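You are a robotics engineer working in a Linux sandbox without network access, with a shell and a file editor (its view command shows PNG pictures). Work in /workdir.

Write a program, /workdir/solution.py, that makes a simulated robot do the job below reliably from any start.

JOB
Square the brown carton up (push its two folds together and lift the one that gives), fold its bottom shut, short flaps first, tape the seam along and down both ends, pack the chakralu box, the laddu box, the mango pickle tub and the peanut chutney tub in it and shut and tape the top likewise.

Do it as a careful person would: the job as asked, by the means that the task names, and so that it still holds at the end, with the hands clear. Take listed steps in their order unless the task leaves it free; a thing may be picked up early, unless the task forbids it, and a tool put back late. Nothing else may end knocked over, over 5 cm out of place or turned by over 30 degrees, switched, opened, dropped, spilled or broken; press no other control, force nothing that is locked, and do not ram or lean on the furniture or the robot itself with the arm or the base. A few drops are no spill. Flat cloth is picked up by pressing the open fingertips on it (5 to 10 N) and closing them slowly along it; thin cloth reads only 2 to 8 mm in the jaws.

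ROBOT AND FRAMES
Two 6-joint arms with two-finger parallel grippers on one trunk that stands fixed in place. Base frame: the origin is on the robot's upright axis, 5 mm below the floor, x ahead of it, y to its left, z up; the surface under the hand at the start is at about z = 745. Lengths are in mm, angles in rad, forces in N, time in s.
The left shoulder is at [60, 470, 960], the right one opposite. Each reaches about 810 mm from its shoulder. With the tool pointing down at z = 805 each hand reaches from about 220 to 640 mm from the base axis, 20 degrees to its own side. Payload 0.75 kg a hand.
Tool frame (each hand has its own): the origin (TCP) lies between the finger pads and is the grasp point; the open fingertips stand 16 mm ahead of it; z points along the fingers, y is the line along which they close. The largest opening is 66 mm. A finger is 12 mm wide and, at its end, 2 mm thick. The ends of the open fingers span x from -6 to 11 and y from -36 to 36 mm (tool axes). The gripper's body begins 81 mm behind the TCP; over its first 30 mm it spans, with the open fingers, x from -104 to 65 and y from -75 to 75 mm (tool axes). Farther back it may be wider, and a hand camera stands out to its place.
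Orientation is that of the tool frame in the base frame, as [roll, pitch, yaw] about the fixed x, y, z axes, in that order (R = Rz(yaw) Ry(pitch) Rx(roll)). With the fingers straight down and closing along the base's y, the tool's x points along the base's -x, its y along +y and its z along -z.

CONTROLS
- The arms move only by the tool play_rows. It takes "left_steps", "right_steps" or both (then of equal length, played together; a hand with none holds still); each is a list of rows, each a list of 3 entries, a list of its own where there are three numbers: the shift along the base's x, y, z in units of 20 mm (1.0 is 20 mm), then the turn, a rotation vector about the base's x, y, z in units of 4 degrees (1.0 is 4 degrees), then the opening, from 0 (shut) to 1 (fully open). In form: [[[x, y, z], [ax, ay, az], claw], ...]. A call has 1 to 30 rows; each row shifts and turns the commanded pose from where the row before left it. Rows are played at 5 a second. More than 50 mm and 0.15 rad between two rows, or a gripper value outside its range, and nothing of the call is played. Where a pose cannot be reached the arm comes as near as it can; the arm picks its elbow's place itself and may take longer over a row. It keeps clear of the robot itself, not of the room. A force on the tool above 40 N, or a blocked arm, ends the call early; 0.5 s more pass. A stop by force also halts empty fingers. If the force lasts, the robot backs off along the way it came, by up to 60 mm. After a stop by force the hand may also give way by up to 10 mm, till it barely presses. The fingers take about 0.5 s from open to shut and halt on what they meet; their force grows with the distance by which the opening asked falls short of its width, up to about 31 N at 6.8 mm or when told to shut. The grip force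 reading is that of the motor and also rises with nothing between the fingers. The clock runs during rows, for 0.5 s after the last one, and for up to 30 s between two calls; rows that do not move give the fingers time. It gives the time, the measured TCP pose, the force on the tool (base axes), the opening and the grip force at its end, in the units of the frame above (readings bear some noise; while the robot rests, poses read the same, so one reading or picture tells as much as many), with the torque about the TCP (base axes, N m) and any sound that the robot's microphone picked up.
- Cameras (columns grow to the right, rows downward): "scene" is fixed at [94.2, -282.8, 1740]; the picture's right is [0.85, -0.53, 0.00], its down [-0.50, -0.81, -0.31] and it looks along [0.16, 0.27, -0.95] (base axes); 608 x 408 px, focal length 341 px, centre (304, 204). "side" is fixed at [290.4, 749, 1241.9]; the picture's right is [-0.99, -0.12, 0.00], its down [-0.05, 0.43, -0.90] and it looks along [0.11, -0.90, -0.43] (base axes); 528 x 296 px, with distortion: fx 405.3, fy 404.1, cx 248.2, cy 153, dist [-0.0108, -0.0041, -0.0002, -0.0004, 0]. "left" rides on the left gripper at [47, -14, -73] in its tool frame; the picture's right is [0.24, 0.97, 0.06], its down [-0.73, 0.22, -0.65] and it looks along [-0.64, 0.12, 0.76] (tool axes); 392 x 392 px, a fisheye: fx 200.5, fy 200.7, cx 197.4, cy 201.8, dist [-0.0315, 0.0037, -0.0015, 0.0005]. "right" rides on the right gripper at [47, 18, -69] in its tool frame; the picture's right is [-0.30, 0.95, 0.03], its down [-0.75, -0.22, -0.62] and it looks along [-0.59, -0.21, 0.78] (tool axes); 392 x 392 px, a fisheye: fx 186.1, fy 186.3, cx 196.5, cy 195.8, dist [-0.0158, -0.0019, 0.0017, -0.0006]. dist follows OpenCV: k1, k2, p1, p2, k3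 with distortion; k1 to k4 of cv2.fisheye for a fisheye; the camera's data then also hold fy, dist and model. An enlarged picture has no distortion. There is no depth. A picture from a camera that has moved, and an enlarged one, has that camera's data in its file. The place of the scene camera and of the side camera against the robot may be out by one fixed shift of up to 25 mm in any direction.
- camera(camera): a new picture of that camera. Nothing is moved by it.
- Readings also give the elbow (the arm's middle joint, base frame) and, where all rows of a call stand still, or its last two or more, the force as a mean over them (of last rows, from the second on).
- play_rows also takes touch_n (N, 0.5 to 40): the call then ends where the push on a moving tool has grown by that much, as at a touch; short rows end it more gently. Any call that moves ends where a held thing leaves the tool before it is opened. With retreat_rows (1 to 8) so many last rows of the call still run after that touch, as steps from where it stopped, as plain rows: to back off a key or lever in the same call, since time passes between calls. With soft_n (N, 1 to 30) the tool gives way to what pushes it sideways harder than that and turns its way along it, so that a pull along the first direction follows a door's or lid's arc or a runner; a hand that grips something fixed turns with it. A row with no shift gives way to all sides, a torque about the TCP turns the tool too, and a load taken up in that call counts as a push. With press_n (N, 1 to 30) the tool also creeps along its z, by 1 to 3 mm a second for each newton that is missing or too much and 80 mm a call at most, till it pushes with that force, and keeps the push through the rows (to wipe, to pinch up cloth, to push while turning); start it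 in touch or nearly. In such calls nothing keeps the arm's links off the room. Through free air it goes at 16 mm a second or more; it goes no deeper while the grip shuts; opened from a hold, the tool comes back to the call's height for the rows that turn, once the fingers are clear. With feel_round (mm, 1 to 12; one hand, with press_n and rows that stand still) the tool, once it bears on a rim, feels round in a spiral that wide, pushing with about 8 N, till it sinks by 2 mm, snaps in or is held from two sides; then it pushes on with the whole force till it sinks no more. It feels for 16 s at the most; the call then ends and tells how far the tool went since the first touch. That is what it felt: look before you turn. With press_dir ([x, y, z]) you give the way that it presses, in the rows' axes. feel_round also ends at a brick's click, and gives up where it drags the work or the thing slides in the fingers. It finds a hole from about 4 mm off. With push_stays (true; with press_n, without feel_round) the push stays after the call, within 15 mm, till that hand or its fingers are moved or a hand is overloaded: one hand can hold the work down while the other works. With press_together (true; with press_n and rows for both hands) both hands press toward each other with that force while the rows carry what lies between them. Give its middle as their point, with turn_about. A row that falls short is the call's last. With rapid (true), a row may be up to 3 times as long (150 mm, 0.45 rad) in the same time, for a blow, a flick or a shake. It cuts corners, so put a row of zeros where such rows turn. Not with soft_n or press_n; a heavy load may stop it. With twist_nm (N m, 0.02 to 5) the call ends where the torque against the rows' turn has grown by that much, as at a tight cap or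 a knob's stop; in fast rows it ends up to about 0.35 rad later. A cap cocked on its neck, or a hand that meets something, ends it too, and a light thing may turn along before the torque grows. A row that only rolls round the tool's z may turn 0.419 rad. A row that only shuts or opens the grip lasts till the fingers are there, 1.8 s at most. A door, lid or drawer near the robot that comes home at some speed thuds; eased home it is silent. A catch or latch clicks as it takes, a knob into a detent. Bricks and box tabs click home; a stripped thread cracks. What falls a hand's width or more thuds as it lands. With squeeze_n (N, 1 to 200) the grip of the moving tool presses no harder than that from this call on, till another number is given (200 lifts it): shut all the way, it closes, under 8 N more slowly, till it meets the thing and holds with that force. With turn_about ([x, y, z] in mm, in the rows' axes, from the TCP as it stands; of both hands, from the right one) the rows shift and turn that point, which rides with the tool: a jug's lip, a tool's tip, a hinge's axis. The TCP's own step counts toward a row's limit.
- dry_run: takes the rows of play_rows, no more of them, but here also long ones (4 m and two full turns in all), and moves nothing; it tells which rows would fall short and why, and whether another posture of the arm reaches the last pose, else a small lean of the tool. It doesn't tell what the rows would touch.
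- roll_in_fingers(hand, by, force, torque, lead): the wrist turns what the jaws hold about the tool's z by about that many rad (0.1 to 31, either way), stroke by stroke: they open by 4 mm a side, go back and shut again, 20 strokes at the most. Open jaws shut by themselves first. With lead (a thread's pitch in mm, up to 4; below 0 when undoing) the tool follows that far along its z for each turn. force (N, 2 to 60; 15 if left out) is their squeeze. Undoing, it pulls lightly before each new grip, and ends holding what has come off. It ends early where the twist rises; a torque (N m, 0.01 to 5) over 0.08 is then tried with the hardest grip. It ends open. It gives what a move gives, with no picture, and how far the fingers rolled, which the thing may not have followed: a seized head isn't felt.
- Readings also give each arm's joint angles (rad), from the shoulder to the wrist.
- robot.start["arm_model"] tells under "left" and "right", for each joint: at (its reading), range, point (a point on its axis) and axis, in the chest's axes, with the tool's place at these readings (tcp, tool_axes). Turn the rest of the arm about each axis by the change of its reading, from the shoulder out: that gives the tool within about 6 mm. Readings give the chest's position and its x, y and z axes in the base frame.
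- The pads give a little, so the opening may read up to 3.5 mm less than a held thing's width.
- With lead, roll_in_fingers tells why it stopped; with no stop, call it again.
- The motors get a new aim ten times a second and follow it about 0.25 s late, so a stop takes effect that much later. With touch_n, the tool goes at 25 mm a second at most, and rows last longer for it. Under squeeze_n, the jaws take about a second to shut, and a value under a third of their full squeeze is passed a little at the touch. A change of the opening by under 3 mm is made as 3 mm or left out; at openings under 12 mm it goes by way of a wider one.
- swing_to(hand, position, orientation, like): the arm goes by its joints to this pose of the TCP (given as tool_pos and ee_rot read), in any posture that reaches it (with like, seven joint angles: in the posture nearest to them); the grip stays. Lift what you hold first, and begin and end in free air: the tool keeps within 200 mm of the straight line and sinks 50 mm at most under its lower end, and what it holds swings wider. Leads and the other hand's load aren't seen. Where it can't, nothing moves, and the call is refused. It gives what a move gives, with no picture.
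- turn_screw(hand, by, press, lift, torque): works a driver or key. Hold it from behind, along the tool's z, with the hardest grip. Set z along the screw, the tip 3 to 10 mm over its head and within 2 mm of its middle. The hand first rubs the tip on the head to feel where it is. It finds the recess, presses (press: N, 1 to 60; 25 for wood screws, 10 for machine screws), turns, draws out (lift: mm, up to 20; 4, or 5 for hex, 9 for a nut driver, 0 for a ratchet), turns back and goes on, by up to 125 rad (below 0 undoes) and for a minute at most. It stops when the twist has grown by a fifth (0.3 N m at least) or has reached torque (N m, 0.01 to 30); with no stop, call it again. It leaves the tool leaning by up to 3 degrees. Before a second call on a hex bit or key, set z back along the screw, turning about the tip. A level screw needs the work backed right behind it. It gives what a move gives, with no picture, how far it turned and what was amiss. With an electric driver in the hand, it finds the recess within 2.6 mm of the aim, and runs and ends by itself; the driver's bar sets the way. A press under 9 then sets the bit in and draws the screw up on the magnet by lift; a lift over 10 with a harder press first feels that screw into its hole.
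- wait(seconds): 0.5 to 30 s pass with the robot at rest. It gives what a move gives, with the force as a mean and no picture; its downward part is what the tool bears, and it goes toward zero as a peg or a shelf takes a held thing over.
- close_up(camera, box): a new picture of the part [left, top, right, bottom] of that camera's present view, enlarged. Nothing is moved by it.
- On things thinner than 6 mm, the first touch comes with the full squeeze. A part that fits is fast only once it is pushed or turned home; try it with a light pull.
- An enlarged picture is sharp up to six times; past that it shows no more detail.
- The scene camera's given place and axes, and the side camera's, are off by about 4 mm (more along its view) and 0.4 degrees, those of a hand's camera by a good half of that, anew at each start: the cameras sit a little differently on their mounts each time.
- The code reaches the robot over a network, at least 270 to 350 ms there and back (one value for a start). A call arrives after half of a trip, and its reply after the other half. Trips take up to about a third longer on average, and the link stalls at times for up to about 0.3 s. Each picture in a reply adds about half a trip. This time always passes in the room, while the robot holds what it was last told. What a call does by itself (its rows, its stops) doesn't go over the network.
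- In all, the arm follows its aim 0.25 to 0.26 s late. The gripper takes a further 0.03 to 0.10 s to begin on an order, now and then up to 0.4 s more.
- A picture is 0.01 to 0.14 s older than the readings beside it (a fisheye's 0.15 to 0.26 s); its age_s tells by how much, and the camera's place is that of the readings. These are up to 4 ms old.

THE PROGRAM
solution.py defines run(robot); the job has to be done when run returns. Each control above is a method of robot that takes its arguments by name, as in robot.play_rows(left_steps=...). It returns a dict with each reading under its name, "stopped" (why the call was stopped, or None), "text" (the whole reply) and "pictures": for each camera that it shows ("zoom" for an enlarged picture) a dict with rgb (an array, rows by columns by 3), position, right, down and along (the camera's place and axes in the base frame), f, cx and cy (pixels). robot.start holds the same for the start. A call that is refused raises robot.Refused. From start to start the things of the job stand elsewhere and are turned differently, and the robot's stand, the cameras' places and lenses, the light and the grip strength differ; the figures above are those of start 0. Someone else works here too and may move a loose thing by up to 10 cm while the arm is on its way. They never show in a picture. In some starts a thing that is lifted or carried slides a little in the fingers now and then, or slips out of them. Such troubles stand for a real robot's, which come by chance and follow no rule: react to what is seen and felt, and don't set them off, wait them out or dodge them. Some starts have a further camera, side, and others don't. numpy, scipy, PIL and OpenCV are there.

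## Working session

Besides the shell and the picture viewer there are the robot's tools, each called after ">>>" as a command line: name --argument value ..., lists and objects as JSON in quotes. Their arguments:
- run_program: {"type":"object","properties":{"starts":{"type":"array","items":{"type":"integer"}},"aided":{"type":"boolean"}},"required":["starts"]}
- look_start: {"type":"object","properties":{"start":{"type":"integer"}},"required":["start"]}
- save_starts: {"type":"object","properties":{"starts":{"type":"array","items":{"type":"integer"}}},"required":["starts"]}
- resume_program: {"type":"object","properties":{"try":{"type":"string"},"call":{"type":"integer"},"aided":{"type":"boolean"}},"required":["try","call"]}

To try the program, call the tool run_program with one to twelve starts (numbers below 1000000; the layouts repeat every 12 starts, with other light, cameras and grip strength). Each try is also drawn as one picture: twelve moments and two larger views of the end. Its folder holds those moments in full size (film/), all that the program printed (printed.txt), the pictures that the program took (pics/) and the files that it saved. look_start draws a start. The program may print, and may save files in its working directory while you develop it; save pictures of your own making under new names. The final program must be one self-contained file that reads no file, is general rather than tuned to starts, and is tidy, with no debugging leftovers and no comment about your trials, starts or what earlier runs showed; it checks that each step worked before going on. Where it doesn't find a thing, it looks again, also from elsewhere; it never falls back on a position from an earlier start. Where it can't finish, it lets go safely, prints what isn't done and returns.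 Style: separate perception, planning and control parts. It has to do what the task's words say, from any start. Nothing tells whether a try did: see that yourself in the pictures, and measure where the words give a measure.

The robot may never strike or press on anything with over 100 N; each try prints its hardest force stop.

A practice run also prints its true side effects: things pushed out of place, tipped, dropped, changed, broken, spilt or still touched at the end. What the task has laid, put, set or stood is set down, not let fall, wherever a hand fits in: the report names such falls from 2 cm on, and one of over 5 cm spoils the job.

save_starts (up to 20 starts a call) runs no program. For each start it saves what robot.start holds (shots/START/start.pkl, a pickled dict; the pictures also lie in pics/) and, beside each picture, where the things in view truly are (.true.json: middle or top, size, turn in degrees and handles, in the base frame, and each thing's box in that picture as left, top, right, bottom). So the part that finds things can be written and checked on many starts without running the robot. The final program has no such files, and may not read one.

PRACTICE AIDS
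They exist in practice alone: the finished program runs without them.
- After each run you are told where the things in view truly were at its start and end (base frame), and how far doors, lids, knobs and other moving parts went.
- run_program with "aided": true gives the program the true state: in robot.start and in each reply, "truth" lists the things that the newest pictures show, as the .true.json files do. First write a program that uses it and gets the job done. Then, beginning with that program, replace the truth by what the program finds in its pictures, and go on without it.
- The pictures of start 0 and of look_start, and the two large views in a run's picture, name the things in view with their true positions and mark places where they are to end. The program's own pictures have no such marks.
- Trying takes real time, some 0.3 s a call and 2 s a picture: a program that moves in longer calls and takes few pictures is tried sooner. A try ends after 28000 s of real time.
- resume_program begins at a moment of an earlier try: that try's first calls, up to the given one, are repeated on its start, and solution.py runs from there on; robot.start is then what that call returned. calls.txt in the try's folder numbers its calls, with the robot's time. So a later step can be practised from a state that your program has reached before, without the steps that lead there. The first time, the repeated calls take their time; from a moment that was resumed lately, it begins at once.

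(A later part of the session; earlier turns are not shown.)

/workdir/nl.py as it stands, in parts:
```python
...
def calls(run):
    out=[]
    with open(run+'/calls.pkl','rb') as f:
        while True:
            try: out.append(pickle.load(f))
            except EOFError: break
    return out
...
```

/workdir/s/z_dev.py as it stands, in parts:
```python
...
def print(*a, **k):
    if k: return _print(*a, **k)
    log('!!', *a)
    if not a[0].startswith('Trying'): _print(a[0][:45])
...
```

```bash
cd /workdir; cat s/z_dev.py; cat s/f_strokes.py; cat tp.sh lg.sh
```

```text
import pickle as _pk, io as _io, time as _time, traceback as _tb, base64 as _b64, types as _ty
np.set_printoptions(precision=1, suppress=True, linewidth=200)
_LOG = open('log.txt', 'w'); STATE = None; STOP = None; D = {}
def log(*a):
    print('#%d' % D['spy'].n, *a, file=_LOG); _LOG.flush()
PANELS = [f'{s} bottom flap' for s in ('front', 'right', 'back', 'left')] + ['brown carton', 'right wall', 'back wall', 'left wall'] + [f'{s} top flap' for s in ('front', 'right', 'back', 'left')]
class Spy:
    def __init__(self, robot):
        self._r = robot; self.start = robot.start; self.Refused = robot.Refused; self.n = 0; self.T = {}; self.last = robot.start
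        self.f = open('calls.pkl', 'wb'); self.dump('start', {}, robot.start)
    def dump(self, name, kw, r):
        d = {k: v for k, v in r.items() if k != 'pictures'}
        d['pictures'] = {c: {a: b for a, b in p.items() if a != 'rgb'} for c, p in r.get('pictures', {}).items()}
        _pk.dump((self.n, name, kw, d), self.f); self.f.flush()
        if r.get('truth'): self.T = {t['name'].replace('brown carton ', ''): t for t in r['truth']}
        if 't' in r: self.last = r
    def __getattr__(self, name):
        fn = getattr(self._r, name)
        def call(**kw):
            self.n += 1
            try: r = fn(**kw)
            except self.Refused as e: log('REFUSED', name, e); raise
            self.dump(name, kw, r)
            extra = [l for l in r['text'].split('\n') if not l.startswith(('left_', 'right_', 'chest', 't:', 'taken', 'stops so far')) and 'joints allow' not in l and 'of its own' not in l]
            if extra: log(name, ' | '.join(extra))
            return r
        return call
def true_thing(name, like):
    T = D['spy'].T
    if name == 'carton':
        S = ('front', 'right', 'back', 'left'); sk = [T[k]['now'] for k in ('left wall', 'right wall') if k in T] + [180 - T[k]['now'] for k in ('back wall',) if k in T]
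        k = [i for i, n in enumerate(PANELS) if n in T]
        if not sk or len(k) < 4: return None
        c = Carton((0, 0, 0), np.eye(3), sk[0]); c.flaps = np.array([[T.get(f'{s} {e} flap', {}).get('now', -1) for s in S] for e in ('bottom', 'top')], float)
        P = c.shape().centres[k]; Q = np.array([T[PANELS[i]]['centre'] for i in k], float)
        F = Rotation.align_vectors(Q - Q.mean(0), P - P.mean(0))[0].as_matrix(); c = c.but(origin=Q.mean(0) - F @ P.mean(0), axes=F)
        t = c if F[:, 2] @ like.axes[:, 2] > -0.3 else c.flipped()
    else:
        t = T.get(name.replace('tape gun', 'red tape gun'))
        if t is None: return None
        t = Frame(t['centre'], rot(UP, t['yaw'])).but(tilt=t.get('tilt', 0))
    return t.moved(*D.get('conv', (0, 0)))
def tell(name, c):
    t = true_thing(name, c); out = [name.split()[0], c.origin, '%.1f' % c.yaw]
    if name == 'carton': out += ['roll', c.roll, 'skew %.0f' % c.skew]
    if t is not None:
        out += ['| err', c.origin - t.origin, '%.1f' % wrap(c.yaw - t.yaw, c.period or 1e-9)]
        out += ['roll', t.roll, 'tip %.0f' % math.degrees(math.asin(t.axes[2, 0])), 'skew %.0f' % t.skew, t.flaps.round().astype(int).tolist()] if name == 'carton' else ['tilt', t.tilt]
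    return out
def hook(cls, name):
    def deco(fn):
        old = getattr(cls, name); new = lambda *a, **k: fn(old, *a, **k); new.__name__ = name; setattr(cls, name, new)
    return deco
_fit = fit
def fit(*a, **k):
    r = _fit(*a, **k); D.setdefault('fits', []).append(r[1].sum(0).tolist()); D['x'] = r[0]; return r
@hook(Eyes, 'locate')
def _(old, e, name, tries, reach, span, **k):
    D['fits'] = []; ok = old(e, name, tries, reach, span, **k); best = max(D['fits'], key=lambda f: f[0] / (f[1] + 10), default=None)
    log('  see', *(tell(name, e.room.things[name]) if ok else [name, 'NOT FOUND']), best, 'r%d' % reach); return ok
for _n in ('flap_angles', 'moved_things', 'taped'):
    @hook(Eyes, _n)
    def _(old, e, *a):
        r = old(e, *a)
        if r != []: log('  ', old.__name__, r)
        return r
def true_gun(guess):
    g = D['spy'].T['red tape gun']; gc = np.array(g['centre']); h = np.array(g['handles'][0])
    def res(x):
        A = from_rotvec(x) @ guess
        cands = [math.degrees(math.atan2(A[1, k], A[0, k])) for k in (0, 1)]
        yaw = min(((c - g['yaw'] + 90) % 180 - 90 for c in cands), key=abs) if abs(A[2, 0]) > 0.7 else (cands[0] - g['yaw'] + 90) % 180 - 90
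        return np.r_[gc + A @ vec(-93.7, -17.7, 0) - h, 0.02 * yaw, np.degrees(np.arccos(A[2, 2])) - g.get('tilt', 0), 3 * x]
    return Gun(gc, from_rotvec(least_squares(res, np.zeros(3)).x) @ guess).moved(*D.get('conv', (0, 0)))
@hook(Eyes, 'held_gun')
def _(old, e, hand):
    D['fits'] = []
    try: r = old(e, hand)
    finally: log('  held gun', D['x'], D['fits'])
    g = hand.tool.outer(r)
    if 'red tape gun' in D['spy'].T: log('    roller err', (g.point(Gun.ROLLER) - true_gun(g.axes).point(Gun.ROLLER)) @ e.room.things['carton'].axes)
    return r
@hook(Way, 'hemmed')
def _(old, w, g):
    old(w, g); w.why = getattr(w, 'why', {}) | {k.split()[0]: round(float(x)) for k, x in g.items() if x < 8}
@hook(Worker, 'approach')
def _(old, job, plan):
    ways = old(job, plan); log(' at', list(ways[0].phases)[1:4], *['%s %s %.2f' % (w.hand.name[0], w.why or '', w.ease) for w in ways]); return ways
@hook(Rig, 'perform')
def _(old, rig, ways, phase, *a):
    try: old(rig, ways, phase, *a)
    finally:
        out = []
        for w in ways:
            h = w.hand
            if phase not in w.phases: continue
            out += [h.name[0], (h.tool.origin - w.poses(phase)[-1].origin) @ w.frame.axes, 'F%.0f w%.0f' % (np.linalg.norm(D['spy'].last[h.name + '_ft_force']), h.width)]
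            if isinstance(h.held, Gun) and 'cut' in w.phases and 'red tape gun' in D['spy'].T: out += ['roller', w.frame.local(true_gun(h.tool.outer(h.held).axes).point(Gun.ROLLER))]
        c = rig.room.things.get('carton'); t = c and true_thing('carton', c)
        if t is not None and 'reach' not in ways[0].phases: out += ['| c', t.origin.round(), '%.0f' % t.yaw, t.roll, 'tip %.0f' % math.degrees(math.asin(t.axes[2, 0])), 'sk %.0f' % t.skew, t.flaps[0].round().astype(int).tolist()]
        log('    ', phase, *out)
@hook(Rig, 'feel')
def _(old, rig, steps):
    a = {h: h.tool.origin for h in steps}; old(rig, steps)
    log('     feel', *['%s %s F%.0f' % (h.name[0], h.tool.origin - a[h], np.linalg.norm(D['spy'].last[h.name + '_ft_force'])) for h in steps])
class _P(_pk.Pickler):
    def persistent_id(self, o):
        if isinstance(o, Spy): return 'robot'
        if isinstance(o, (type, _ty.FunctionType)) and globals().get(o.__name__) is o: return o.__name__
class _U(_pk.Unpickler):
    def persistent_load(self, k): return D['spy'] if k == 'robot' else globals()[k]
class Enough(Exception): pass
_print = print
def print(*a, **k):
    if k: return _print(*a, **k)
    log('!!', *a)
    if not a[0].startswith('Trying'): _print(a[0][:45])
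@hook(Job, 'attempt')
def _(old, job, title, *a):
    n = D['spy'].n; log('==', title, 't', D['spy'].last.get('t'), 'wall %.0f cpu %.0f' % (_time.time() - D['t0'], _time.process_time()))
    with open('state_%d.pkl' % n, 'wb') as f: _P(f).dump((job, n, D.get('conv')))
    if STOP and STOP in title: raise Enough()
    ok = old(job, title, *a)
    if 'calibrate' in title and ok:
        log('  ', D['fits'][-1], D['x'][4:], 'table %.1f' % job.room.table); t = true_thing('carton', job.carton)
        if t is not None: D['conv'] = job.carton.origin - t.origin, job.carton.yaw - t.yaw; log('  conv', *D['conv'])
    return ok
@hook(Job, 'recover')
def _(old, job):
    if STOP == 'fail': raise Enough()
    old(job)
def run(robot):
    D['spy'] = spy = Spy(robot); D['t0'] = _time.time()
    if STATE:
        job, spy.n, conv = _U(_io.BytesIO(_b64.b64decode(STATE))).load()
        if conv is not None: D['conv'] = conv
    else: job = Job(spy)
    try: job.do()
    except Enough: pass
    except Exception: log(_tb.format_exc()); raise
    log('== end t', spy.last.get('t'), 'wall %.0f' % (_time.time() - D['t0']))
# A stroke is a function that gives named phases of poses. The hand travels freely to the first pose, and straight from there on.

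def fingertips(place, pointing, closing, grip=0.0):
    """The pose that has the middle of the fingertips at this place."""
    axes = tool_axes(pointing, closing)
    return Pose(place - axes @ Pose.TIP, axes, grip)


def squaring(end, skew, v, drift, rise, sign):
    """Told from the middle of the wall that lies on the table. At end 1 the fingertips push into the fold that gives and lift it,
    at end -1 they hold against the other fold. The carton is bent well past square, as it springs back."""
    def tip(u, z, force=(0, 0, 0), lean=30):
        pose = fingertips((u, v, z), (-end * sin(lean), 0, -cos(lean)), (sign, 0, 0))
        return pose.but(push=(Pose.TIP, force @ pose.axes))

    def fold(t, down=0):
        late, force = np.interp(t, [30, 80], [0, 1]), end * X * np.interp(t, [8, 20, 50, 80], [14, 9, 3.5, 0])
        if end < 0:
            return tip(drift * late - 111.5, 1.5, force, 30 + 7 * late)
        return tip(drift * late + 111.5 + WIDTH * cos(t), WIDTH * sin(t) + 2 - down, force)

    def astride(t, down):  # shut fingertips would be pinched in the fold, whose groove closes as it is bent
        return tip(drift + 130 + WIDTH * cos(t) - 40 * sin(150 - t) / sin(t), WIDTH * sin(t) - 3 - down).but(grip=0.6)

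    u, z = (-111.5, 2.5) if end < 0 else (111.5 + WIDTH * cos(skew), WIDTH * sin(skew) + 2.7 + rise)
    out = -128 if end < 0 else 274
    phases = {'ready': [tip(out, 70)], 'lower': [tip(out, 8)], 'hover': [tip(out, z + 14), tip(u + 14 * end, z)], 'level': [tip(u + 6 * end, z)],
              'squeeze': [tip(u, z, force * end * X) for force in (2, 4, 6)] + [fold(skew + 2)] * 4,
              'lift': [fold(max(t, skew)) for t in range(10, 36, 5)], 'raise': [fold(max(t, skew)) for t in range(40, 86, 5)]}
    if end < 0:
        return {**phases, 'give way': [tip(drift - 135, 30, lean=37), tip(drift - 160, 100, lean=37)]}
    return {**phases, 'straddle': [fold(85, 13).moved(17 * X).but(grip=0.6)] * 2 + [astride(85, -7)] * 2, 'hold': [astride(85, 15)],
            'bend': [astride(t, np.interp(t, [95, 115, 138], [16, 9, 5])) for t in range(90, 139, 4)],
            'leave': [astride(t, -3) for t in range(135, 89, -5)] + [astride(86, -40)]}


def moving_carton(carton, goal, roll, lift):
    """The stages of the carton's way to the goal, on which it is lifted so far and rolled so far about its length."""
    table, lying, stages = carton.solid().lowest(), rot(UP, -carton.yaw) @ carton.axes, [carton]
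    for t in np.linspace(0, 1, 3 + abs(roll) // 10):
        axes = rot(UP, carton.yaw + wrap(goal.yaw - carton.yaw) * t * t) @ rot(X, roll * t) @ lying
        stages.append(carton.but(origin=carton.origin + (goal.origin - carton.origin) * min(1.0, 2 * t), axes=axes).rested(table + lift))
    return stages + [stages[-1].rested(table)]


def clasping(stages, end, height, pair, lean, away):
    """Open fingertips press on a short wall and go with the carton through the stages. They grip only when nearly head-on."""
    spot = np.clip(stages[0].axes[2] + stages[-1].axes[2], -1, 1)[1:] * (34, height - 18 * abs(sin(pair)))

    def pose(carton, gap):
        length, closing = carton.axes[:, 0], carton.axes @ vec(0, cos(pair), sin(pair))
        across = np.cross(closing, length)
        axes = tool_axes(across * np.clip((away * np.cross(UP, length) - lean * UP) @ across, -lean, lean) - end * length, closing)
        corner = vec(np.clip(-30 * end * axes[:, 0] @ length, -6, 6), 0, 16)
        return Pose(carton.point((end * (END + gap), *spot)) - axes @ corner, axes, 1.0)

    return {'ready': [pose(stages[0], 22)], 'press': [pose(stages[0], -10)], 'carry': [pose(stage, -10) for stage in stages[1:]],
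            'leave': [pose(stages[-1], 20)]}


def beside_flap(which, angle, radius, off):
    """The distance from the carton's middle, and the height, of a point so far up a flap and so far off its outer side."""
    reach, height = (END, SHORT_HINGE) if which in (LEFT, RIGHT) else (SIDE, LONG_HINGE)
    return reach - CARD / 2 - radius * sin(angle) + off * cos(angle), height + radius * cos(angle) + off * sin(angle)


def folding_a_short_flap(end, sign, sway):
    def pose(angle, off):
        u, z = beside_flap(RIGHT, angle, np.interp(angle, [0, 135], [38, 33]), 3.8 + off)
        lean = np.interp(angle, [0, 135], [42, 20])
        return fingertips((end * u, 0, z), (-end * sin(lean), sway, -cos(lean)), (sign, 0, 0))

    return {'ready': [pose(0, 16)], 'fold': [pose(angle, -4 * (angle > 100)) for angle in np.linspace(0, 135, 13)],
            'leave': [pose(angle, 0) for angle in (120, 105, 90, 60)] + [pose(60, 25)]}


def wedging_the_short_flaps():
    """The open fingers go down between the short flaps' edges; that holds these down, and the carton by them."""
    def pose(z, grip):
        return fingertips((0, -29, z), (0, 0.1, -1), X, grip)

    return {'ready': [pose(110, 0.9)], 'lower': [pose(60, 0.9)], 'wedge': [pose(21, 0.9)], 'leave': [pose(150, 0.4)]}


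def folding_the_far_flap(sign, sway):
    def pose(angle, off=0):
        v, z = beside_flap(FAR, angle, 62, 4.8 + off)
        return fingertips((-80, v, z), (0.8, np.interp(angle, [0, 60], [-0.25, 0]) + sway, -0.6), (0, sign, 0))

    return {'ready': [pose(0, 15)], 'fold': [pose(angle) for angle in range(0, 91, 10)] + [pose(90, -15)],
            'leave': [pose(angle) for angle in (90, 75, 60, 45)] + [pose(45, 20)]}


def folding_the_near_flap(sign):
    def pose(angle, off=0):
        v, z = beside_flap(NEAR, angle, np.interp(angle, [10, 45], [35, 62]), 6.8 + off)
        return fingertips((-50, -v, z), (0, 0.6, -0.8), (sign, 0, 0), 1.0)

    return {'ready': [pose(0, 15)], 'touch': [pose(0)], 'fold': [pose(angle) for angle in range(10, 91, 10)] + [pose(90, -15)],
            'leave': [pose(angle) for angle in (90, 75, 60, 45)] + [pose(45, 25)]}


def bracing_the_far_wall(sign, sway):
    def pose(gap):
        return fingertips((-50, SIDE + 1 + gap, 43), (0.72, sway, -0.55), (0, sign, 0))

    return {'ready': [pose(20)], 'touch': [pose(0)], 'leave': [pose(20)]}


def holding_the_flaps_down(sign, sway):
    """First a finger presses on each long flap. Once these are taped at the other end, the hand presses beside the seam."""
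    def both(z, grip):
        return fingertips((-75, 0, z), rot(UP, sway) @ vec(0.9, 0, -0.43), rot(UP, sway) @ Y * sign, grip)

    def beside(z):
        return fingertips((-45, 55, z), (0.54, -0.6, -0.58), (0.6 * sign, 0.54 * sign, 0))

    return {'ready': [both(120, 0.8)], 'hold': [both(80, 0.8), both(60, 0.6), both(10, 0.5)],
            'give way': [both(85, 0.5), beside(78), beside(12)], 'leave': [beside(85)]}


GUN_GRASP = Pose((-44, -17, -5), tool_axes((0.8, 0, -1), -Y), 0.7)
GUN_TOWS = [Pose((x, -17, 0), tool_axes((lean, 0, -1), closing), 0.7) for closing in (-Y, Y) for x, lean in ((-75, 0), (-110, 0.2), (-135, 0.5))]


def taping(gun, force):
    """The roller of the gun, which is told in the tool's frame, goes up the right wall, along the seam and down the left wall.
    On the walls it halts again and again to press the tape on."""
    def pose(u, z, pitch, force_u=0.0, force_z=0.0):
        axes, roller = rot(Y, pitch) @ rot(X, 90) @ gun.axes.T, gun.point(Gun.ROLLER)
        return Pose(vec(u, 0, z + 1.2 * abs(force_u)) - axes @ roller, axes, 0.0).but(push=(roller, vec(force_u, 0, force_z) @ axes))

    def along_wall(end, pitch, heights):
        presses = [pose(end * wall, z, pitch, end * force * share) for z in heights for share in (0.5, 1, 1, 1, 1, 1)]
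        return [pose(end * wall, heights[0], pitch), *presses, pose(end * wall, heights[-1], pitch)]

    wall, top = END + Gun.ROLLER_RADIUS, LONG_HINGE + CARD / 2 + Gun.ROLLER_RADIUS
    return {'ready': [pose(wall + 22, 8, 138)], 'right end': along_wall(1, 140, (7, 19, 31, 43)),
            'first half': [pose(wall + 8, 60, 135), pose(118, top + 16, 112), pose(106, top + 12, 84)] + [pose(u, top, 82, 0.7, 5) for u in (102, 102, 102, 75, 45)],
            'second half': [pose(u, top, 80, 0.7, 5) for u in (20, -10, -40, -70, -102, -102, -102)],
            'left end': [pose(-110, top + 3, 78), pose(-wall - 4, top + 2, 55), pose(-wall - 8, 48, 32)] + along_wall(-1, 26, (42, 30, 18, 6)),
            'cut': [pose(-wall - 8, 8, 30), pose(-wall - 20, 30, 45), pose(-wall - 20, 130, 70)]}


def lifting_the_gun(sign, turn, ahead, across):
    """Told in the gun's frame. The gun is rolled upright on the table before it is lifted, so that it does not pivot in the fingers."""
    lift = []
    for roll in range(0, 91, 10):
        axes = rot(UP, turn * roll / 90) @ rot(Y, 20 * sin(roll)) @ rot(X, sign * roll)
        gun = Gun(GUN_GRASP.origin + vec(ahead, across, 0) * roll / 90 - axes @ GUN_GRASP.origin, axes)
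        lift.append(gun.rested(3 * max(0, roll - 70) - 29).outer(GUN_GRASP).but(grip=0.0))
    return {'ready': [GUN_GRASP.moved(UP * 80)], 'over': [GUN_GRASP.moved(UP * 50)], 'reach': [GUN_GRASP], 'lift': lift}


def grasp_of(good, turn, lean=26):
    """Told in the good's frame. The tool leans, so that in the carton its camera passes over a long flap."""
    return BASE.moved(0, turn).outer(Pose((0, -4 if good.is_tub else 4, good.size[2] / 2 + 3), rot(X, lean) @ tool_axes(-UP, -X), 1.0))


def grasps_of(thing, leans=(26,)):
    if isinstance(thing, Gun):
        return GUN_TOWS
    return [grasp_of(thing, turn, lean) for lean in leans for turn in (range(0, 360, 30) if thing.is_tub else (90, -90))]


def picking_up(grasp):
    return {'ready': [grasp.moved(UP * 65)], 'over': [grasp.moved(UP * 24)], 'reach': [grasp], 'lift': [grasp.moved(UP * z).but(grip=0.0) for z in (0, 50)]}


def shifting(goal, lift, grasp):
    """Told in the frame of the thing that is shifted to the goal."""
    there = goal.outer(grasp)
    shut = [pose.but(grip=0.0) for pose in (grasp, grasp.moved(UP * lift), there.moved(UP * lift), there)]
    return {'ready': [grasp.moved(UP * 70)], 'over': [grasp.moved(UP * 36)], 'reach': [grasp], 'lift': shut[:2], 'carry': shut[2:],
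            'leave': [there.moved(UP * 60)]}


def slot_for(good, column, row):
    return vec(66 * column, row * min(36, WIDTH / 2 - good.size[0] / 2 - 4), good.size[2] / 2 - SHORT_HINGE)


def free_slots(good, packed):
    """The places in the carton, as (column, row), where none of the packed goods lies. Boxes belong at the ends, tubs between them."""
    slots = [(column, row) for row in (1, -1) for column in (1, -1, 0)
             if all(other.solid().distance(slot_for(good, column, row)) > 0.3 * good.size[0] for other in packed)]
    return [slot for slot in slots if good.is_tub == (slot[0] == 0)] or slots


def putting_in(good, side, column, row):
    """To get to an end column, the fingers reach in under the short flap."""
    poses = []
    for share, u, v, z in ((0, 51, 20, 190), (0, 46, 20, 150), (0.3, 32, 3, 95), (0.8, 12, 0, 45), (1, 1, 0, 15), (1, 0, 0, 0)):
        axes = rot(Y, -18 * share * column if column else side * (10 * share - 14)) @ rot(UP, -90 * row)
        rest = CARD * (abs(column) - 0.5) - SHORT_HINGE + np.abs(axes[2]) @ good.size / 2
        middle = *(slot_for(good, column, row)[:2] - (column * u, row * v)), rest + z
        poses.append(Frame(middle, axes).outer(grasp_of(good, 90)).but(grip=0.0))
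    return {'ready': poses[:1], 'lower': poses}
#!/bin/bash
# tp.sh RUN : compact taping log
./lg.sh 0 $1 | grep -E "held gun|roller err|right end|first half|second half|left end|cut r|taped|heard|== tape" | grep -v "^#[0-9]* at" | sed -E 's/\| c.*//; s/play_rows heard: //; s/ w2[01]//; s/(right end|first half|second half|left end|cut) r \[[^]]*\]/\1/; s/roller \[/[/; s/\[\[.*//; s/^#[0-9]* (rip|snap|roller|taped|[a-z]* (end|half))/\1/; s/rip,? ?/r/g' | tr '\n' ';' | sed 's/#\([0-9]*\) held gun/\n#\1 /g'; echo
#!/bin/bash
# lg.sh [FROM_LINE [RUN]] : log of the newest (or named) run
d=$(ls -dt /workdir/runs/${2:-}* | head -1); tail -n +${1:-1} $d/log.txt | sed 's/  */ /g; s/\[ /[/g; s/\. / /g; s/\.\]/]/g' | cut -c1-${W:-190}
```

```bash
cd /workdir; ls runs | tail -20; for s in 40 43 45; do echo "=== $s"; ./lg.sh 0 088_start$s | grep -n -E "!!|left the tool|thud|== " | cut -c1-200 | head -40; done
```

```text
087_start4
087_start5
087_start6
087_start7
087_start8
087_start9
088_start36
088_start37
088_start38
088_start39
088_start40
088_start41
088_start42
088_start43
088_start44
088_start45
088_start46
088_start47
089_start47
090_start47
=== 40
1:#0 == find the carton and calibrate the arms t 0.0 wall 0 cpu 0
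6:#112 == find the other things t 236.9 wall 151 cpu 6
18:#124 == square the carton up t 236.9 wall 198 cpu 19
42:#181 == fold the bottom's short flaps t 383.5 wall 298 cpu 20
58:#223 == fold the bottom's far flap t 538.1 wall 399 cpu 22
67:#249 == fold the bottom's near flap t 627.1 wall 462 cpu 23
73:#275 == tape the bottom t 713.2 wall 525 cpu 23
85:#308 play_rows stopped in row 10 (right hand): the held thing left the tool; the commanded pose is now the measured one
86:#308 !! Trying to tape the bottom: stopped in row 10 (right hand): the held thing left the tool; the commanded pose is now the measured one.
111:#468 !! Trying to tape the bottom: the tape gun is nowhere to be seen.
124:#583 !! Trying to tape the bottom: the tape gun is nowhere to be seen.
137:#698 !! Trying to tape the bottom: the tape gun is nowhere to be seen.
150:#813 !! Trying to tape the bottom: the tape gun is nowhere to be seen.
151:#813 == let go t 2247.8 wall 1547 cpu 260
152:#817 !! Not done: tape the bottom; turn the carton over; pack the chakralu box; pack the laddu box; pack the mango pickle tub; pack the peanut chutney tub; fold the top's short flaps; fold t
153:#817 == end t 2256.1 wall 1550
=== 43
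1:#0 == find the carton and calibrate the arms t 0.0 wall 0 cpu 0
7:#118 == find the other things t 251.4 wall 163 cpu 9
19:#130 == square the carton up t 251.4 wall 198 cpu 21
43:#186 == fold the bottom's short flaps t 394.2 wall 290 cpu 23
59:#238 == fold the bottom's far flap t 567.7 wall 400 cpu 25
68:#259 == fold the bottom's near flap t 653.3 wall 463 cpu 25
74:#286 == tape the bottom t 739.6 wall 524 cpu 26
95:#330 !! Trying to tape the bottom: no tape was heard to come off the roll.
127:#407 !! Trying to tape the bottom: the tape does not run all the way.
156:#473 !! Trying to tape the bottom: the tape does not run all the way.
167:#501 !! Trying to tape the bottom: the tape gun was not seen in the fingers.
176:#535 play_rows stopped in row 15 (right hand): the held thing left the tool; the commanded pose is now the measured one
177:#535 !! Trying to tape the bottom: stopped in row 15 (right hand): the held thing left the tool; the commanded pose is now the measured one.
178:#535 == let go t 1501.6 wall 1209 cpu 39
179:#544 !! Not done: tape the bottom; turn the carton over; pack the chakralu box; pack the laddu box; pack the mango pickle tub; pack the peanut chutney tub; fold the top's short flaps; fold t
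180:#544 == end t 1516.4 wall 1217
=== 45
1:#0 == find the carton and calibrate the arms t 0.0 wall 0 cpu 0
7:#119 == find the other things t 250.8 wall 164 cpu 9
19:#131 == square the carton up t 250.8 wall 196 cpu 21
43:#185 == fold the bottom's short flaps t 386.1 wall 282 cpu 22
59:#237 == fold the bottom's far flap t 561.2 wall 392 cpu 24
68:#259 == fold the bottom's near flap t 650.7 wall 458 cpu 25
74:#285 == tape the bottom t 734.5 wall 518 cpu 25
118:#381 !! Trying to tape the bottom: the tape does not run all the way.
125:#404 play_rows stopped in row 20 (right hand): the held thing left the tool; the commanded pose is now the measured one
126:#404 !! Trying to tape the bottom: stopped in row 20 (right hand): the held thing left the tool; the commanded pose is now the measured one.
169:#622 !! Trying to tape the bottom: the way could not be cleared.
205:#818 !! Trying to tape the bottom: the way could not be cleared.
241:#1014 !! Trying to tape the bottom: the way could not be cleared.
242:#1014 == let go t 2604.1 wall 1880 cpu 312
243:#1018 !! Not done: tape the bottom; turn the carton over; pack the chakralu box; pack the laddu box; pack the mango pickle tub; pack the peanut chutney tub; fold the top's short flaps; fold 
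244:#1018 == end t 2612.4 wall 1884
```

```bash
cd /workdir; cat s/b_models.py | sed -n 1,150p; cat s/d_eyes.py
```

```text
# ======================================================================== models

LENGTH, WIDTH, CARD, FLAP, SLOT = 220.0, 150.0, 3.6, 76.0, 3.0
LONG_HINGE, SHORT_HINGE = 50.5, 46.5
END, SIDE = LENGTH / 2 + CARD, WIDTH / 2 + CARD
NEAR, RIGHT, FAR, LEFT = range(4)
OPENING, TABLE = 66.0, 745.0


class Pose(Frame):
    """A place of a tool with the opening of its jaws, from 0 to 1. Its push is a point of the tool and a force that acts there."""
    TIP = vec(2.5, 0, 16)

    def __init__(self, origin, axes, grip):
        super().__init__(origin, axes)
        self.grip, self.push = grip, None


class Thing(Frame):
    """Something on the table. Its shape is the part that has its colour; its grain is the size of that part's details.
    A search has to try turns of it in steps, over its period."""
    colour, grain, step, period, spread = None, 5.0, 5, 360, (6, 6, 4)

    def shape(self):
        raise NotImplementedError

    def solid(self):
        return self.shape()

    def rested(self, table):
        return self.moved(UP * (table - self.solid().lowest()))

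    def rim(self):
        """Points along its edges."""
        solid = self.solid()
        return solid.at(solid.marks(20))

    def turnings(self, span):
        count = round(min(span, self.period / 2) / self.step)
        return [self.moved(0, k * self.step) for k in range(-count, count + 1)]

    def varied(self, values):
        """The thing as a fit may change it, by as many values as its spread has."""
        return self.moved((*values[:2], 0), values[2])


class Carton(Thing):
    """Four walls with a flap at each end of each. Its x runs along the long walls, its z towards flaps[0].
    The skew is the angle between the walls; a flap's angle is 0 in line with its wall and 90 when shut."""
    colour, grain, step, period, spread = 'brown', 6.0, 4, 180, (8, 8, 3, 1.5)
    FLAT = 2.0

    def __init__(self, origin, axes, skew):
        super().__init__(origin, axes)
        self.skew, self.flaps = skew, np.zeros((2, 4))

    def shape(self):
        a, b = LENGTH * X, WIDTH * vec(cos(self.skew), sin(self.skew), 0)
        walls, flaps = [], ([], [])
        for k, (middle, edge) in enumerate(((-b, a), (a, b), (b, -a), (-a, -b))):
            size, hinge = (WIDTH, SHORT_HINGE) if k % 2 else (LENGTH, LONG_HINGE)
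            along = edge / size
            out = vec(along[1], -along[0], 0)
            middle = (middle + out * CARD) / 2
            walls.append((middle, np.array([along, UP, out]).T, (size / 2, hinge, CARD / 2)))
            for end, up in enumerate((UP, -UP)):
                s, c = sin(self.flaps[end, k]), cos(self.flaps[end, k])
                axes = np.array([along, up * c - out * s, up * s + out * c]).T
                flaps[end].append((middle + hinge * up + axes[:, 1] * FLAP / 2, axes, (size / 2 - SLOT, FLAP / 2, CARD / 2)))
        return Boxes(flaps[0] + walls + flaps[1]).placed(self)

    @property
    def roll(self):
        """The turn about its length: 0 with flaps[0] on top, 90 with them towards the robot."""
        return round(math.degrees(math.atan2(self.axes[2, 1], self.axes[2, 2])))

    def varied(self, values):
        return super().varied(values).but(skew=self.skew + values[3] * (self.skew > self.FLAT)).rested(self.solid().lowest())

    def encloses(self, thing):
        return isinstance(thing, Good) and not self.roll and (np.abs(self.local(thing.origin)[:2]) < (END, SIDE)).all()

    def flipped(self):
        """The same carton, told from its other end."""
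        return self.but(axes=self.axes @ rot(X, 180), skew=180 - self.skew, flaps=self.flaps[::-1][:, [FAR, RIGHT, NEAR, LEFT]])

    def folded(self, which, angles):
        flaps = self.flaps.copy()
        flaps[0, which] = angles
        return self.but(flaps=flaps)


class Good(Thing):
    """A box, whose x runs along its length, or a tub, which is known by its coloured lid."""
    MASS, WEIGHT, SQUEEZE = vec(0, 0, 0), 1.2, 10
    step, spread = 9, (5, 5, 5, 0.02)

    def __init__(self, colour, size):
        super().__init__(np.zeros(3), np.eye(3))
        self.colour, self.size, self.is_tub = colour, vec(*size), size[0] == size[1]
        self.grain, self.period = (3.0, 0) if self.is_tub else (4.0, 180)

    @property
    def thickness(self):
        return self.size[1]

    def shape(self):
        if self.is_tub:
            return Boxes(cylinder(UP * (self.size[2] / 2 - 5), self.size[0] / 2, 5)).placed(self)
        return self.solid()

    def solid(self):
        half = self.size / 2
        return Boxes(cylinder(np.zeros(3), half[0], half[2], 4) if self.is_tub else block(np.zeros(3), half)).placed(self)

    def balls(self):
        return np.array([(*self.point(X * end * (self.size[0] - self.size[1]) / 2), 34) for end in (-1, 1)])

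    def varied(self, values):
        x, y, turn, growth = values
        return self.moved((x, y, growth * self.size[2] / 2), 0 if self.is_tub else turn).but(size=self.size * (1 + growth))


GOODS = {'chakralu box': Good('red', (86, 55.5, 38.5)), 'laddu box': Good('blue', (81, 53, 36.5)),
         'mango pickle tub': Good('green', (54.5, 54.5, 39)), 'peanut chutney tub': Good('yellow', (54.5, 54.5, 39))}
LOOSE = ['tape gun', *GOODS]


class Gun(Thing):
    """The tape gun. Its x points to its nose, its z up as it lies."""
    colour, thickness = 'warm', 21.0
    ROLLER, ROLL, MASS = vec(141.5, -50.5, 2), vec(36, 10, 1), vec(20, 0, -3)
    ROLLER_RADIUS, WEIGHT, SQUEEZE = 12.0, 2.5, 200
    HANDLE, TAPE = block((-88, -17, 0), (64, 9.8, 14)), block((109, -14, 1), (55, 0.5, 24), -62.4)

    def shape(self):
        tape = self.TAPE if abs(self.axes[2, 2]) < 0.5 else []  # seen edge-on while the gun lies
        return Boxes(self.HANDLE + tape + cylinder(self.ROLL, 53.6, 25, 12)).placed(self)

    def solid(self):
        return Boxes(self.HANDLE + cylinder(self.ROLL, 54, 29, 4) + block((118, -36, 0), (42, 18, 29), -32)).placed(self)

    def balls(self):
        handle = [(x, -17, 0, 19) for x in (-140, -115, -90, -65, -40)]
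        roll = [(*(self.ROLL + rot(UP, a) @ X * 28), 33) for a in range(0, 360, 60)]
        nose = [(x, y, z, r) for x, y, r in ((141.5, -50.5, 13), (122, -38, 16), (100, -26, 20)) for z in (-16, 0, 16)]
        balls = np.array(handle + roll + nose)
        return np.column_stack([self.point(balls[:, :3]), balls[:, 3]])

    def rested(self, table):
class Eyes:
    """Takes pictures, and keeps the room's things where these show them."""
    TILES = [vec(x, y, TABLE) for x in (330, 640) for y in (-400, 0, 400)]

    def __init__(self, robot, room):
        self.robot, self.room, self.offsets = robot, room, np.zeros(6)
        views = {camera: View(picture) for camera, picture in robot.start['pictures'].items() if camera != 'side'}
        table = np.array([(x, y, TABLE) for x in range(320, 640, 15) for y in range(-500, 450, 15)])
        self.scene, self.greys = views['scene'], {camera: view.grey(table) for camera, view in views.items()}

    def arms(self, laden=True):
        return np.vstack([hand.arm.balls(hand.joints, hand.width, hand.held.balls() + (0, 0, 0, 14) if laden and hand.held else ())[0]
                          for hand in self.room.hands])

    def overhead(self, points, margin):
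        """An enlarged view of the scene camera that takes in the points and so many mm round them."""
        scene = nudged(self.scene, self.offsets)
        pixels, margins = scene.project(points), margin * scene.focal / scene.local(points)[:, 2:]
        low = np.clip((pixels - margins).min(0), 0, scene.size - 40)
        box = np.r_[low, np.clip((pixels + margins).max(0), low + 40, scene.size)].round().astype(int).tolist()
        view = View(self.robot.close_up(camera='scene', box=box)['pictures']['zoom'], self.greys['scene'])
        return nudged(view, self.offsets).but(balls=self.arms())

    def around(self, things, margin=20):
        return self.overhead(np.vstack([thing.rim() for thing in things]), margin)

    def from_hand(self, hand):
        view, camera = View(self.robot.camera(camera=hand.name)['pictures'][hand.name], self.greys[hand.name]), hand.calibration.camera(hand.joints)
        return view.but(origin=camera.origin, axes=camera.axes, balls=self.arms())

    def screened(self, view, name):
        return view.but(screens=list(self.room.solids(name, 'table').values()))

    def locate(self, name, tries, reach, span, sure=0.55):
        """Seeks a thing so far from, and so much turned against, the guess of each (view, guess).
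        Tells whether it was found, with so large a share of its outline."""
        best, surest = None, sure
        for view, guess in tries:
            view = self.screened(view, name)
            guess = search(view, guess.turnings(span), reach)
            values, ((found, sought),) = fit(lambda values: (guess.varied(values), [view]), guess.spread)
            if found / (sought + 10) > surest:
                best, surest = guess.varied(values), found / (sought + 10)
        if best:
            self.room.things[name] = best
        return best is not None

    def find(self, name, *guesses):
        """Looks for a thing where it is guessed to be, then farther round."""
        for reach, span in ((40, 12), (150, 180)):
            view = self.around(guesses, reach + 15)
            if self.locate(name, [(view, guess) for guess in guesses], reach, span):
                return True
        return False

    def scan(self, name, guesses, tiles):
        """Looks for a thing in each (middle, view) of the tiles."""
        tries = [(view, guess.moved((middle - guess.origin) * (1, 1, 0))) for middle, view in tiles for guess in guesses]
        return self.locate(name, tries, 260, 180)

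    def tiles(self):
        return [(middle, self.overhead(middle[None], 300)) for middle in self.TILES]

    def moved_things(self):
        """The names of the things that no longer seem to be where they were."""
        things = {name: thing for name, thing in self.room.things.items() if not isinstance(thing, Leaflet)}
        view, names = self.around(things.values()), []
        for name, thing in things.items():
            edges = self.screened(view, name).edges(thing, thing.shape().marks(thing.grain), 2)
            if len(edges.marks) < 0.6 * (edges.sought - 12):
                names.append(name)
        return names

    def flap_angles(self, *flaps):
        """For each of these flaps of the carton, the angle at which its free edges show best."""
        carton, angles = self.room.things['carton'], range(-12, 101, 2)
        view = self.around([carton], 40)
        light = np.log(cv2.GaussianBlur(view.rgb.sum(-1), (0, 0), 0.7) + 0.15)
        rough = np.clip(cv2.morphologyEx(light, cv2.MORPH_GRADIENT, np.ones((3, 3))) / 0.3, 0, 1)

        def shows(flap, angle):
            marks = [(flap, 0, u, 1, 0) for u in np.linspace(-1, 1, 31)] + [(flap, 1, u, r, 0) for u in (-1, 1) for r in np.linspace(-0.4, 0.9, 6)]
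            shape = carton.folded(flap, angle).shape()
            points = shape.at(np.array(marks))
            seen = view.sees(points) & (shape.hit(view.origin, points - view.origin) > 0.991)
            return view.sample(rough, view.project(points)[None])[0, seen].sum() / (seen.sum() + 6)

        return [max(angles, key=lambda angle: shows(flap, angle)) for flap in flaps]

    def taped(self, view, places):
        """Whether the view shows tape at all these places of the carton's middle line: it is less blue than the card beside it."""
        points = self.room.things['carton'].point(np.array(places) + np.multiply.outer((-10, 10, -45, 45), Y)[:, None])
        colours = view.sample(cv2.blur(view.rgb, (5, 5)), view.project(points)) + 1e-3
        blueness = colours[..., 2] / colours[..., 0]
        seen = view.sees(points.reshape(-1, 3)).reshape(4, -1)
        if seen[:2].any(0).mean() < 0.6 or not seen[2:].any():
            raise Failed('the tape could not be seen')
        return bool((blueness[:2][seen[:2]] < 0.75 * np.median(blueness[2:][seen[2:]])).all())

    def held_gun(self, hand):
        """The gun as it now sits in the fingers, told in the tool's frame."""
        tool, gun = hand.tool, hand.held
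        view = self.around([tool.outer(gun)], 40).but(balls=self.arms(laden=False))
        for pivot in (0, 12, -12, 24, -24, 36, -36, 48, -48):
            def seated(values):
                return nudged(BASE, values + (0, 0, 0, 0, pivot, 0)).outer(gun)

            values, ((found, sought),) = fit(lambda values: (tool.outer(seated(values)), [view]), (1.5, 1, 1.5, 0.2, 8, 0.5), (24, 12, 6, 3))
            if found > 0.33 * sought:
                return seated(values)
        raise Failed('the tape gun was not seen in the fingers')
```

```bash
cd /workdir; sed -n 150,170p s/b_models.py; cat > tg2.py <<'P'
import sys,pickle,glob,numpy as np
run,a,b=sys.argv[1],int(sys.argv[2]),int(sys.argv[3])
f=open(glob.glob(f'runs/{run}*')[0]+'/calls.pkl','rb')
while True:
    try: n,name,kw,d=pickle.load(f)
    except EOFError: break
    if a<=n<=b:
        g=[t for t in d.get('truth',[]) if 'gun' in t['name']]
        print(n,name,len(kw.get('right_steps',[])),d.get('t'),d.get('right_tool_pos'),d.get('right_gripper_width'),[(np.round(t['centre']).tolist(),t['yaw'],t.get('tilt'),np.round(t['handles'][0]).tolist()) for t in g], d.get('stopped') or '', [l for l in d['text'].split('\n') if 'heard' in l])
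P
python3 tg2.py 088_start40 300 314; echo; python3 tg2.py 088_start43 530 540; echo; python3 tg2.py 088_start45 400 409; cat runs/088_start40/*.txt | grep -i -E "fell|drop|fall|side effect" | head; ls runs/088_start40
```

```text
    def rested(self, table):
        rims = (self.ROLLER, self.ROLLER_RADIUS, 29), (self.ROLL, 54, 26)
        feet = [(x + r * cos(a), y + r * sin(a), -z) for (x, y, _), r, z in rims for a in range(0, 360, 20)]
        return self.moved(UP * (table - self.point(feet)[:, 2].min()))


class Leaflet(Thing):
    """The leaflet that leans behind the work. Its origin is the middle of its lower edge."""
    colour, grain, step, period = 'white', 7.0, 3, 54

    def shape(self):
        axes = rot(X, 57)
        return Boxes([(axes @ vec(0, 148.5, 1), axes, (210, 148.5, 1))]).placed(self)


class Arm:
    """The kinematics of one arm, whose joints and base may stand a little off what is read."""
    UPPER, CRANK, FORE, HAND, STRENGTH = 305.9, 0.1965, 300.0, 200.0, 10.7
    LOW = vec(-3.054, -1.815, 0.035, -3.054, -1.832, -3.054)
    HIGH = vec(3.054, 1.221, 3.106, 3.054, 2.199, 3.054)

300 play_rows 3 774.8 [483.3, -350.0, 755.3] 21.6 [([542.0, -365.0, 767.0], -30.0, 0, [452.0, -333.0, 767.0])]  []
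301 wait 0 776.2 [483.3, -350.0, 755.3] 21.6 [([542.0, -365.0, 767.0], -30.0, 0, [452.0, -333.0, 767.0])]  []
302 play_rows 14 780.1 [495.1, -389.3, 827.3] 21.6 [([555.0, -387.0, 809.0], -17.0, 45, [468.0, -374.0, 847.0])]  []
303 play_rows 14 783.8 [504.1, -434.3, 903.0] 21.2 [([554.0, -431.0, 866.0], -9.0, 90, [476.0, -419.0, 918.0])]  []
304 play_rows 24 789.8 [603.3, -469.6, 1149.9] 20.9 [([609.0, -468.0, 1211.0], -86.0, 78, [596.0, -453.0, 1118.0])]  []
305 play_rows 24 795.5 [620.9, -368.3, 1134.5] 20.7 [([620.0, -431.0, 1138.0], -85.0, 77, [609.0, -337.0, 1143.0])]  []
306 swing_to 0 796.6 [618.4, -351.5, 1138.8] 20.7 [([623.0, -414.0, 1140.0], -80.0, 79, [603.0, -321.0, 1148.0])]  []
307 play_rows 14 800.4 [625.6, -332.5, 1034.3] 20.9 [([623.0, -369.0, 982.0], -98.0, 80, [619.0, -328.0, 1068.0])]  []
308 play_rows 13 803.6 [621.9, -370.5, 984.9] 0.0 [([559.0, -321.0, 788.0], 124.0, 90, [610.0, -399.0, 770.0])] stopped in row 10 (right hand): the held thing left the tool; the commanded pose is now the measured one []
309 play_rows 3 805.0 [622.0, -371.2, 986.0] 46.2 [([559.0, -321.0, 788.0], 124.0, 90, [610.0, -399.0, 770.0])]  []
310 play_rows 3 806.4 [622.0, -371.2, 986.0] 46.2 [([559.0, -321.0, 788.0], 124.0, 90, [610.0, -399.0, 770.0])]  []
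311 play_rows 0 807.5 [622.0, -371.2, 986.0] 46.2 [([559.0, -321.0, 788.0], 124.0, 90, [610.0, -399.0, 770.0])]  []
312 swing_to 0 808.6 [622.0, -371.2, 986.0] 46.2 [([559.0, -321.0, 788.0], 124.0, 90, [610.0, -399.0, 770.0])]  []
313 play_rows 1 809.7 [622.0, -371.2, 986.0] 46.2 [([559.0, -321.0, 788.0], 124.0, 90, [610.0, -399.0, 770.0])]  []
314 swing_to 0 810.8 [621.9, -370.9, 984.1] 46.2 [([559.0, -321.0, 788.0], 124.0, 90, [610.0, -399.0, 770.0])]  []

530 play_rows 14 1481.1 [363.6, -451.7, 911.2] 21.8 [([415.0, -444.0, 903.0], 8.0, 89, [323.0, -457.0, 922.0])]  []
531 play_rows 20 1486.8 [369.1, -250.2, 1160.3] 21.8 [([388.0, -243.0, 1205.0], 12.0, 87, [340.0, -255.0, 1123.0])]  []
532 play_rows 20 1491.6 [434.4, -454.5, 1402.2] 21.8 [([415.0, -428.0, 1447.0], 136.0, 93, [436.0, -455.0, 1358.0])]  []
533 play_rows 18 1496.0 [615.2, -594.4, 1147.8] 21.8 [([619.0, -524.0, 1153.0], 79.0, 79, [605.0, -616.0, 1133.0])]  []
534 swing_to 0 1497.2 [616.4, -602.4, 1162.2] 21.8 [([623.0, -529.0, 1168.0], 80.0, 84, [608.0, -621.0, 1149.0])]  []
535 play_rows 19 1501.6 [644.7, -461.1, 1015.0] 0.0 [([606.0, -438.0, 788.0], 88.0, 90, [603.0, -531.0, 770.0])] stopped in row 15 (right hand): the held thing left the tool; the commanded pose is now the measured one []
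536 play_rows 3 1503.0 [645.0, -460.6, 1015.4] 46.1 [([606.0, -438.0, 788.0], 88.0, 90, [603.0, -531.0, 770.0])]  []
537 play_rows 3 1504.5 [645.0, -460.6, 1015.4] 46.1 [([606.0, -438.0, 788.0], 88.0, 90, [603.0, -531.0, 770.0])]  []
538 play_rows 0 1505.5 [645.0, -460.6, 1015.4] 46.1 [([606.0, -438.0, 788.0], 88.0, 90, [603.0, -531.0, 770.0])]  []
539 swing_to 0 1506.6 [645.0, -460.6, 1015.4] 46.1 [([606.0, -438.0, 788.0], 88.0, 90, [603.0, -531.0, 770.0])]  []
540 play_rows 1 1507.6 [645.0, -460.6, 1015.4] 46.1 [([606.0, -438.0, 788.0], 88.0, 90, [603.0, -531.0, 770.0])]  []

400 play_rows 19 1067.6 [601.5, -649.7, 1082.0] 21.8 [([634.0, -626.0, 1113.0], 19.0, 83, [573.0, -651.0, 1045.0])]  []
401 play_rows 19 1072.4 [622.7, -350.5, 1171.9] 21.8 [([607.0, -340.0, 1232.0], -41.0, 85, [600.0, -348.0, 1138.0])]  []
402 swing_to 0 1073.6 [617.8, -330.4, 1171.2] 21.8 [([601.0, -322.0, 1232.0], -38.0, 85, [594.0, -329.0, 1137.0])]  []
403 play_rows 24 1079.2 [595.2, -282.8, 1061.7] 21.8 [([614.0, -340.0, 1069.0], -57.0, 80, [561.0, -264.0, 1085.0])]  []
404 play_rows 24 1084.6 [608.2, -364.3, 968.1] 0.0 [([561.0, -360.0, 784.0], 125.0, 90, [614.0, -437.0, 767.0])] stopped in row 20 (right hand): the held thing left the tool; the commanded pose is now the measured one []
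405 play_rows 3 1086.0 [608.0, -365.3, 969.7] 46.2 [([561.0, -360.0, 784.0], 125.0, 90, [614.0, -437.0, 767.0])]  []
406 play_rows 3 1087.5 [608.0, -365.3, 969.7] 46.2 [([561.0, -360.0, 784.0], 125.0, 90, [614.0, -437.0, 767.0])]  []
407 play_rows 0 1088.5 [608.0, -365.3, 969.7] 46.2 [([561.0, -360.0, 784.0], 125.0, 90, [614.0, -437.0, 767.0])]  []
408 swing_to 0 1089.6 [608.0, -365.3, 969.7] 46.2 [([561.0, -360.0, 784.0], 125.0, 90, [614.0, -437.0, 767.0])]  []
409 play_rows 1 1090.7 [608.0, -365.3, 969.7] 46.2 [([561.0, -360.0, 784.0], 125.0, 90, [614.0, -437.0, 767.0])]  []
calls.pkl
calls.txt
film
film.png
log.txt
pics
printed.txt
solution.py
state_0.pkl
state_112.pkl
state_124.pkl
state_181.pkl
state_223.pkl
state_249.pkl
state_275.pkl
state_813.pkl
```

```bash
cd /workdir; for s in 40 43 45; do cat runs/088_start$s/printed.txt | cut -c1-600; echo; done; grep -l "left the tool" runs/08[5-9]*/log.txt | while read f; do echo $f; grep -B3 "play_rows.*left the tool" $f | cut -c1-120; done
```

```text
Not done: tape the bottom; turn the carton ov

Not done: tape the bottom; turn the carton ov

Not done: tape the bottom; turn the carton ov

runs/088_start37/log.txt
#130      over l [ 0.9 -0.8  1. ] F6 w66
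#134   see laddu [383.4 286.  756.5] 2.1 | err [-3.6  1.   1.5] 0.1 tilt 0 [78, 88] r20
#135      reach l [ 0.9 -0.9 -0.8] F6 w66
#138 play_rows stopped in row 6 (left hand): the held thing left the tool; the commanded pose is now the measured one
--
#730      over l [-0.  -0.6  0.5] F4 w66
#732   see laddu [432.5 364.2 756.4] 2.3 | err [-1.5  1.2  1.4] 0.3 tilt 0 [88, 88] r20
#733      reach l [-2.4 -0.7 -2.2] F5 w66
#736 play_rows stopped in row 6 (left hand): the held thing left the tool; the commanded pose is now the measured one
runs/088_start38/log.txt
#477      over l [-0.9 -0.3  0.2] F6 w66
#479   see chakralu [447.5 357.3 758.8] -31.3 | err [-1.5 -1.7 -0.2] -0.3 tilt 0 [84, 84] r20
#480      reach l [-0.9 -0.4 -0.4] F4 w66
#483 play_rows stopped in row 6 (left hand): the held thing left the tool; the commanded pose is now the measured one
runs/088_start39/log.txt
#140   see laddu [ 303.7 -394.6  754.8] 9.9 | err [-1.8  1.2  0.2] -0.2 tilt 0 [74, 78] r20
#141      reach r [-0.5 -0.9 -1.4] F5 w66
#144      lift r [ 2.3 -0.6  0.3] F9 w47
#145 play_rows stopped in row 8 (right hand): the held thing left the tool; the commanded pose is now the measured one
runs/088_start40/log.txt
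#298   see tape [ 536.2 -364.   768.1] -30.0 | err [-5.8 -0.   1.1] 0.0 tilt 0 [143, 151] r20
#299      reach r [-1.1 -0.1 -1.3] F5 w46
#303      lift r [-0.  -1.6 -2.2] F22 w21
#308 play_rows stopped in row 10 (right hand): the held thing left the tool; the commanded pose is now the measured one
runs/088_start43/log.txt
#525   see tape [ 424.1 -449.9  769.6] 34.8 | err [-1.9 -1.9  2.6] -0.2 tilt 0 [114, 125] r20
#526      reach r [-0.4 -0.5  2.4] F6 w46
#530      lift r [-0.9 -0.1 -1.3] F18 w22
#535 play_rows stopped in row 15 (right hand): the held thing left the tool; the commanded pose is now the measured one
runs/088_start45/log.txt
#394   see tape [ 572.4 -376.9  766.1] -15.5 | err [8.4 1.1 2.1] 0.5 tilt 0 [94, 118] r20
#395      reach r [-1.3  0.3 -0.4] F4 w46
#399      lift r [-0.2  0.6 -3. ] F21 w22
#404 play_rows stopped in row 20 (right hand): the held thing left the tool; the commanded pose is now the measured one
```

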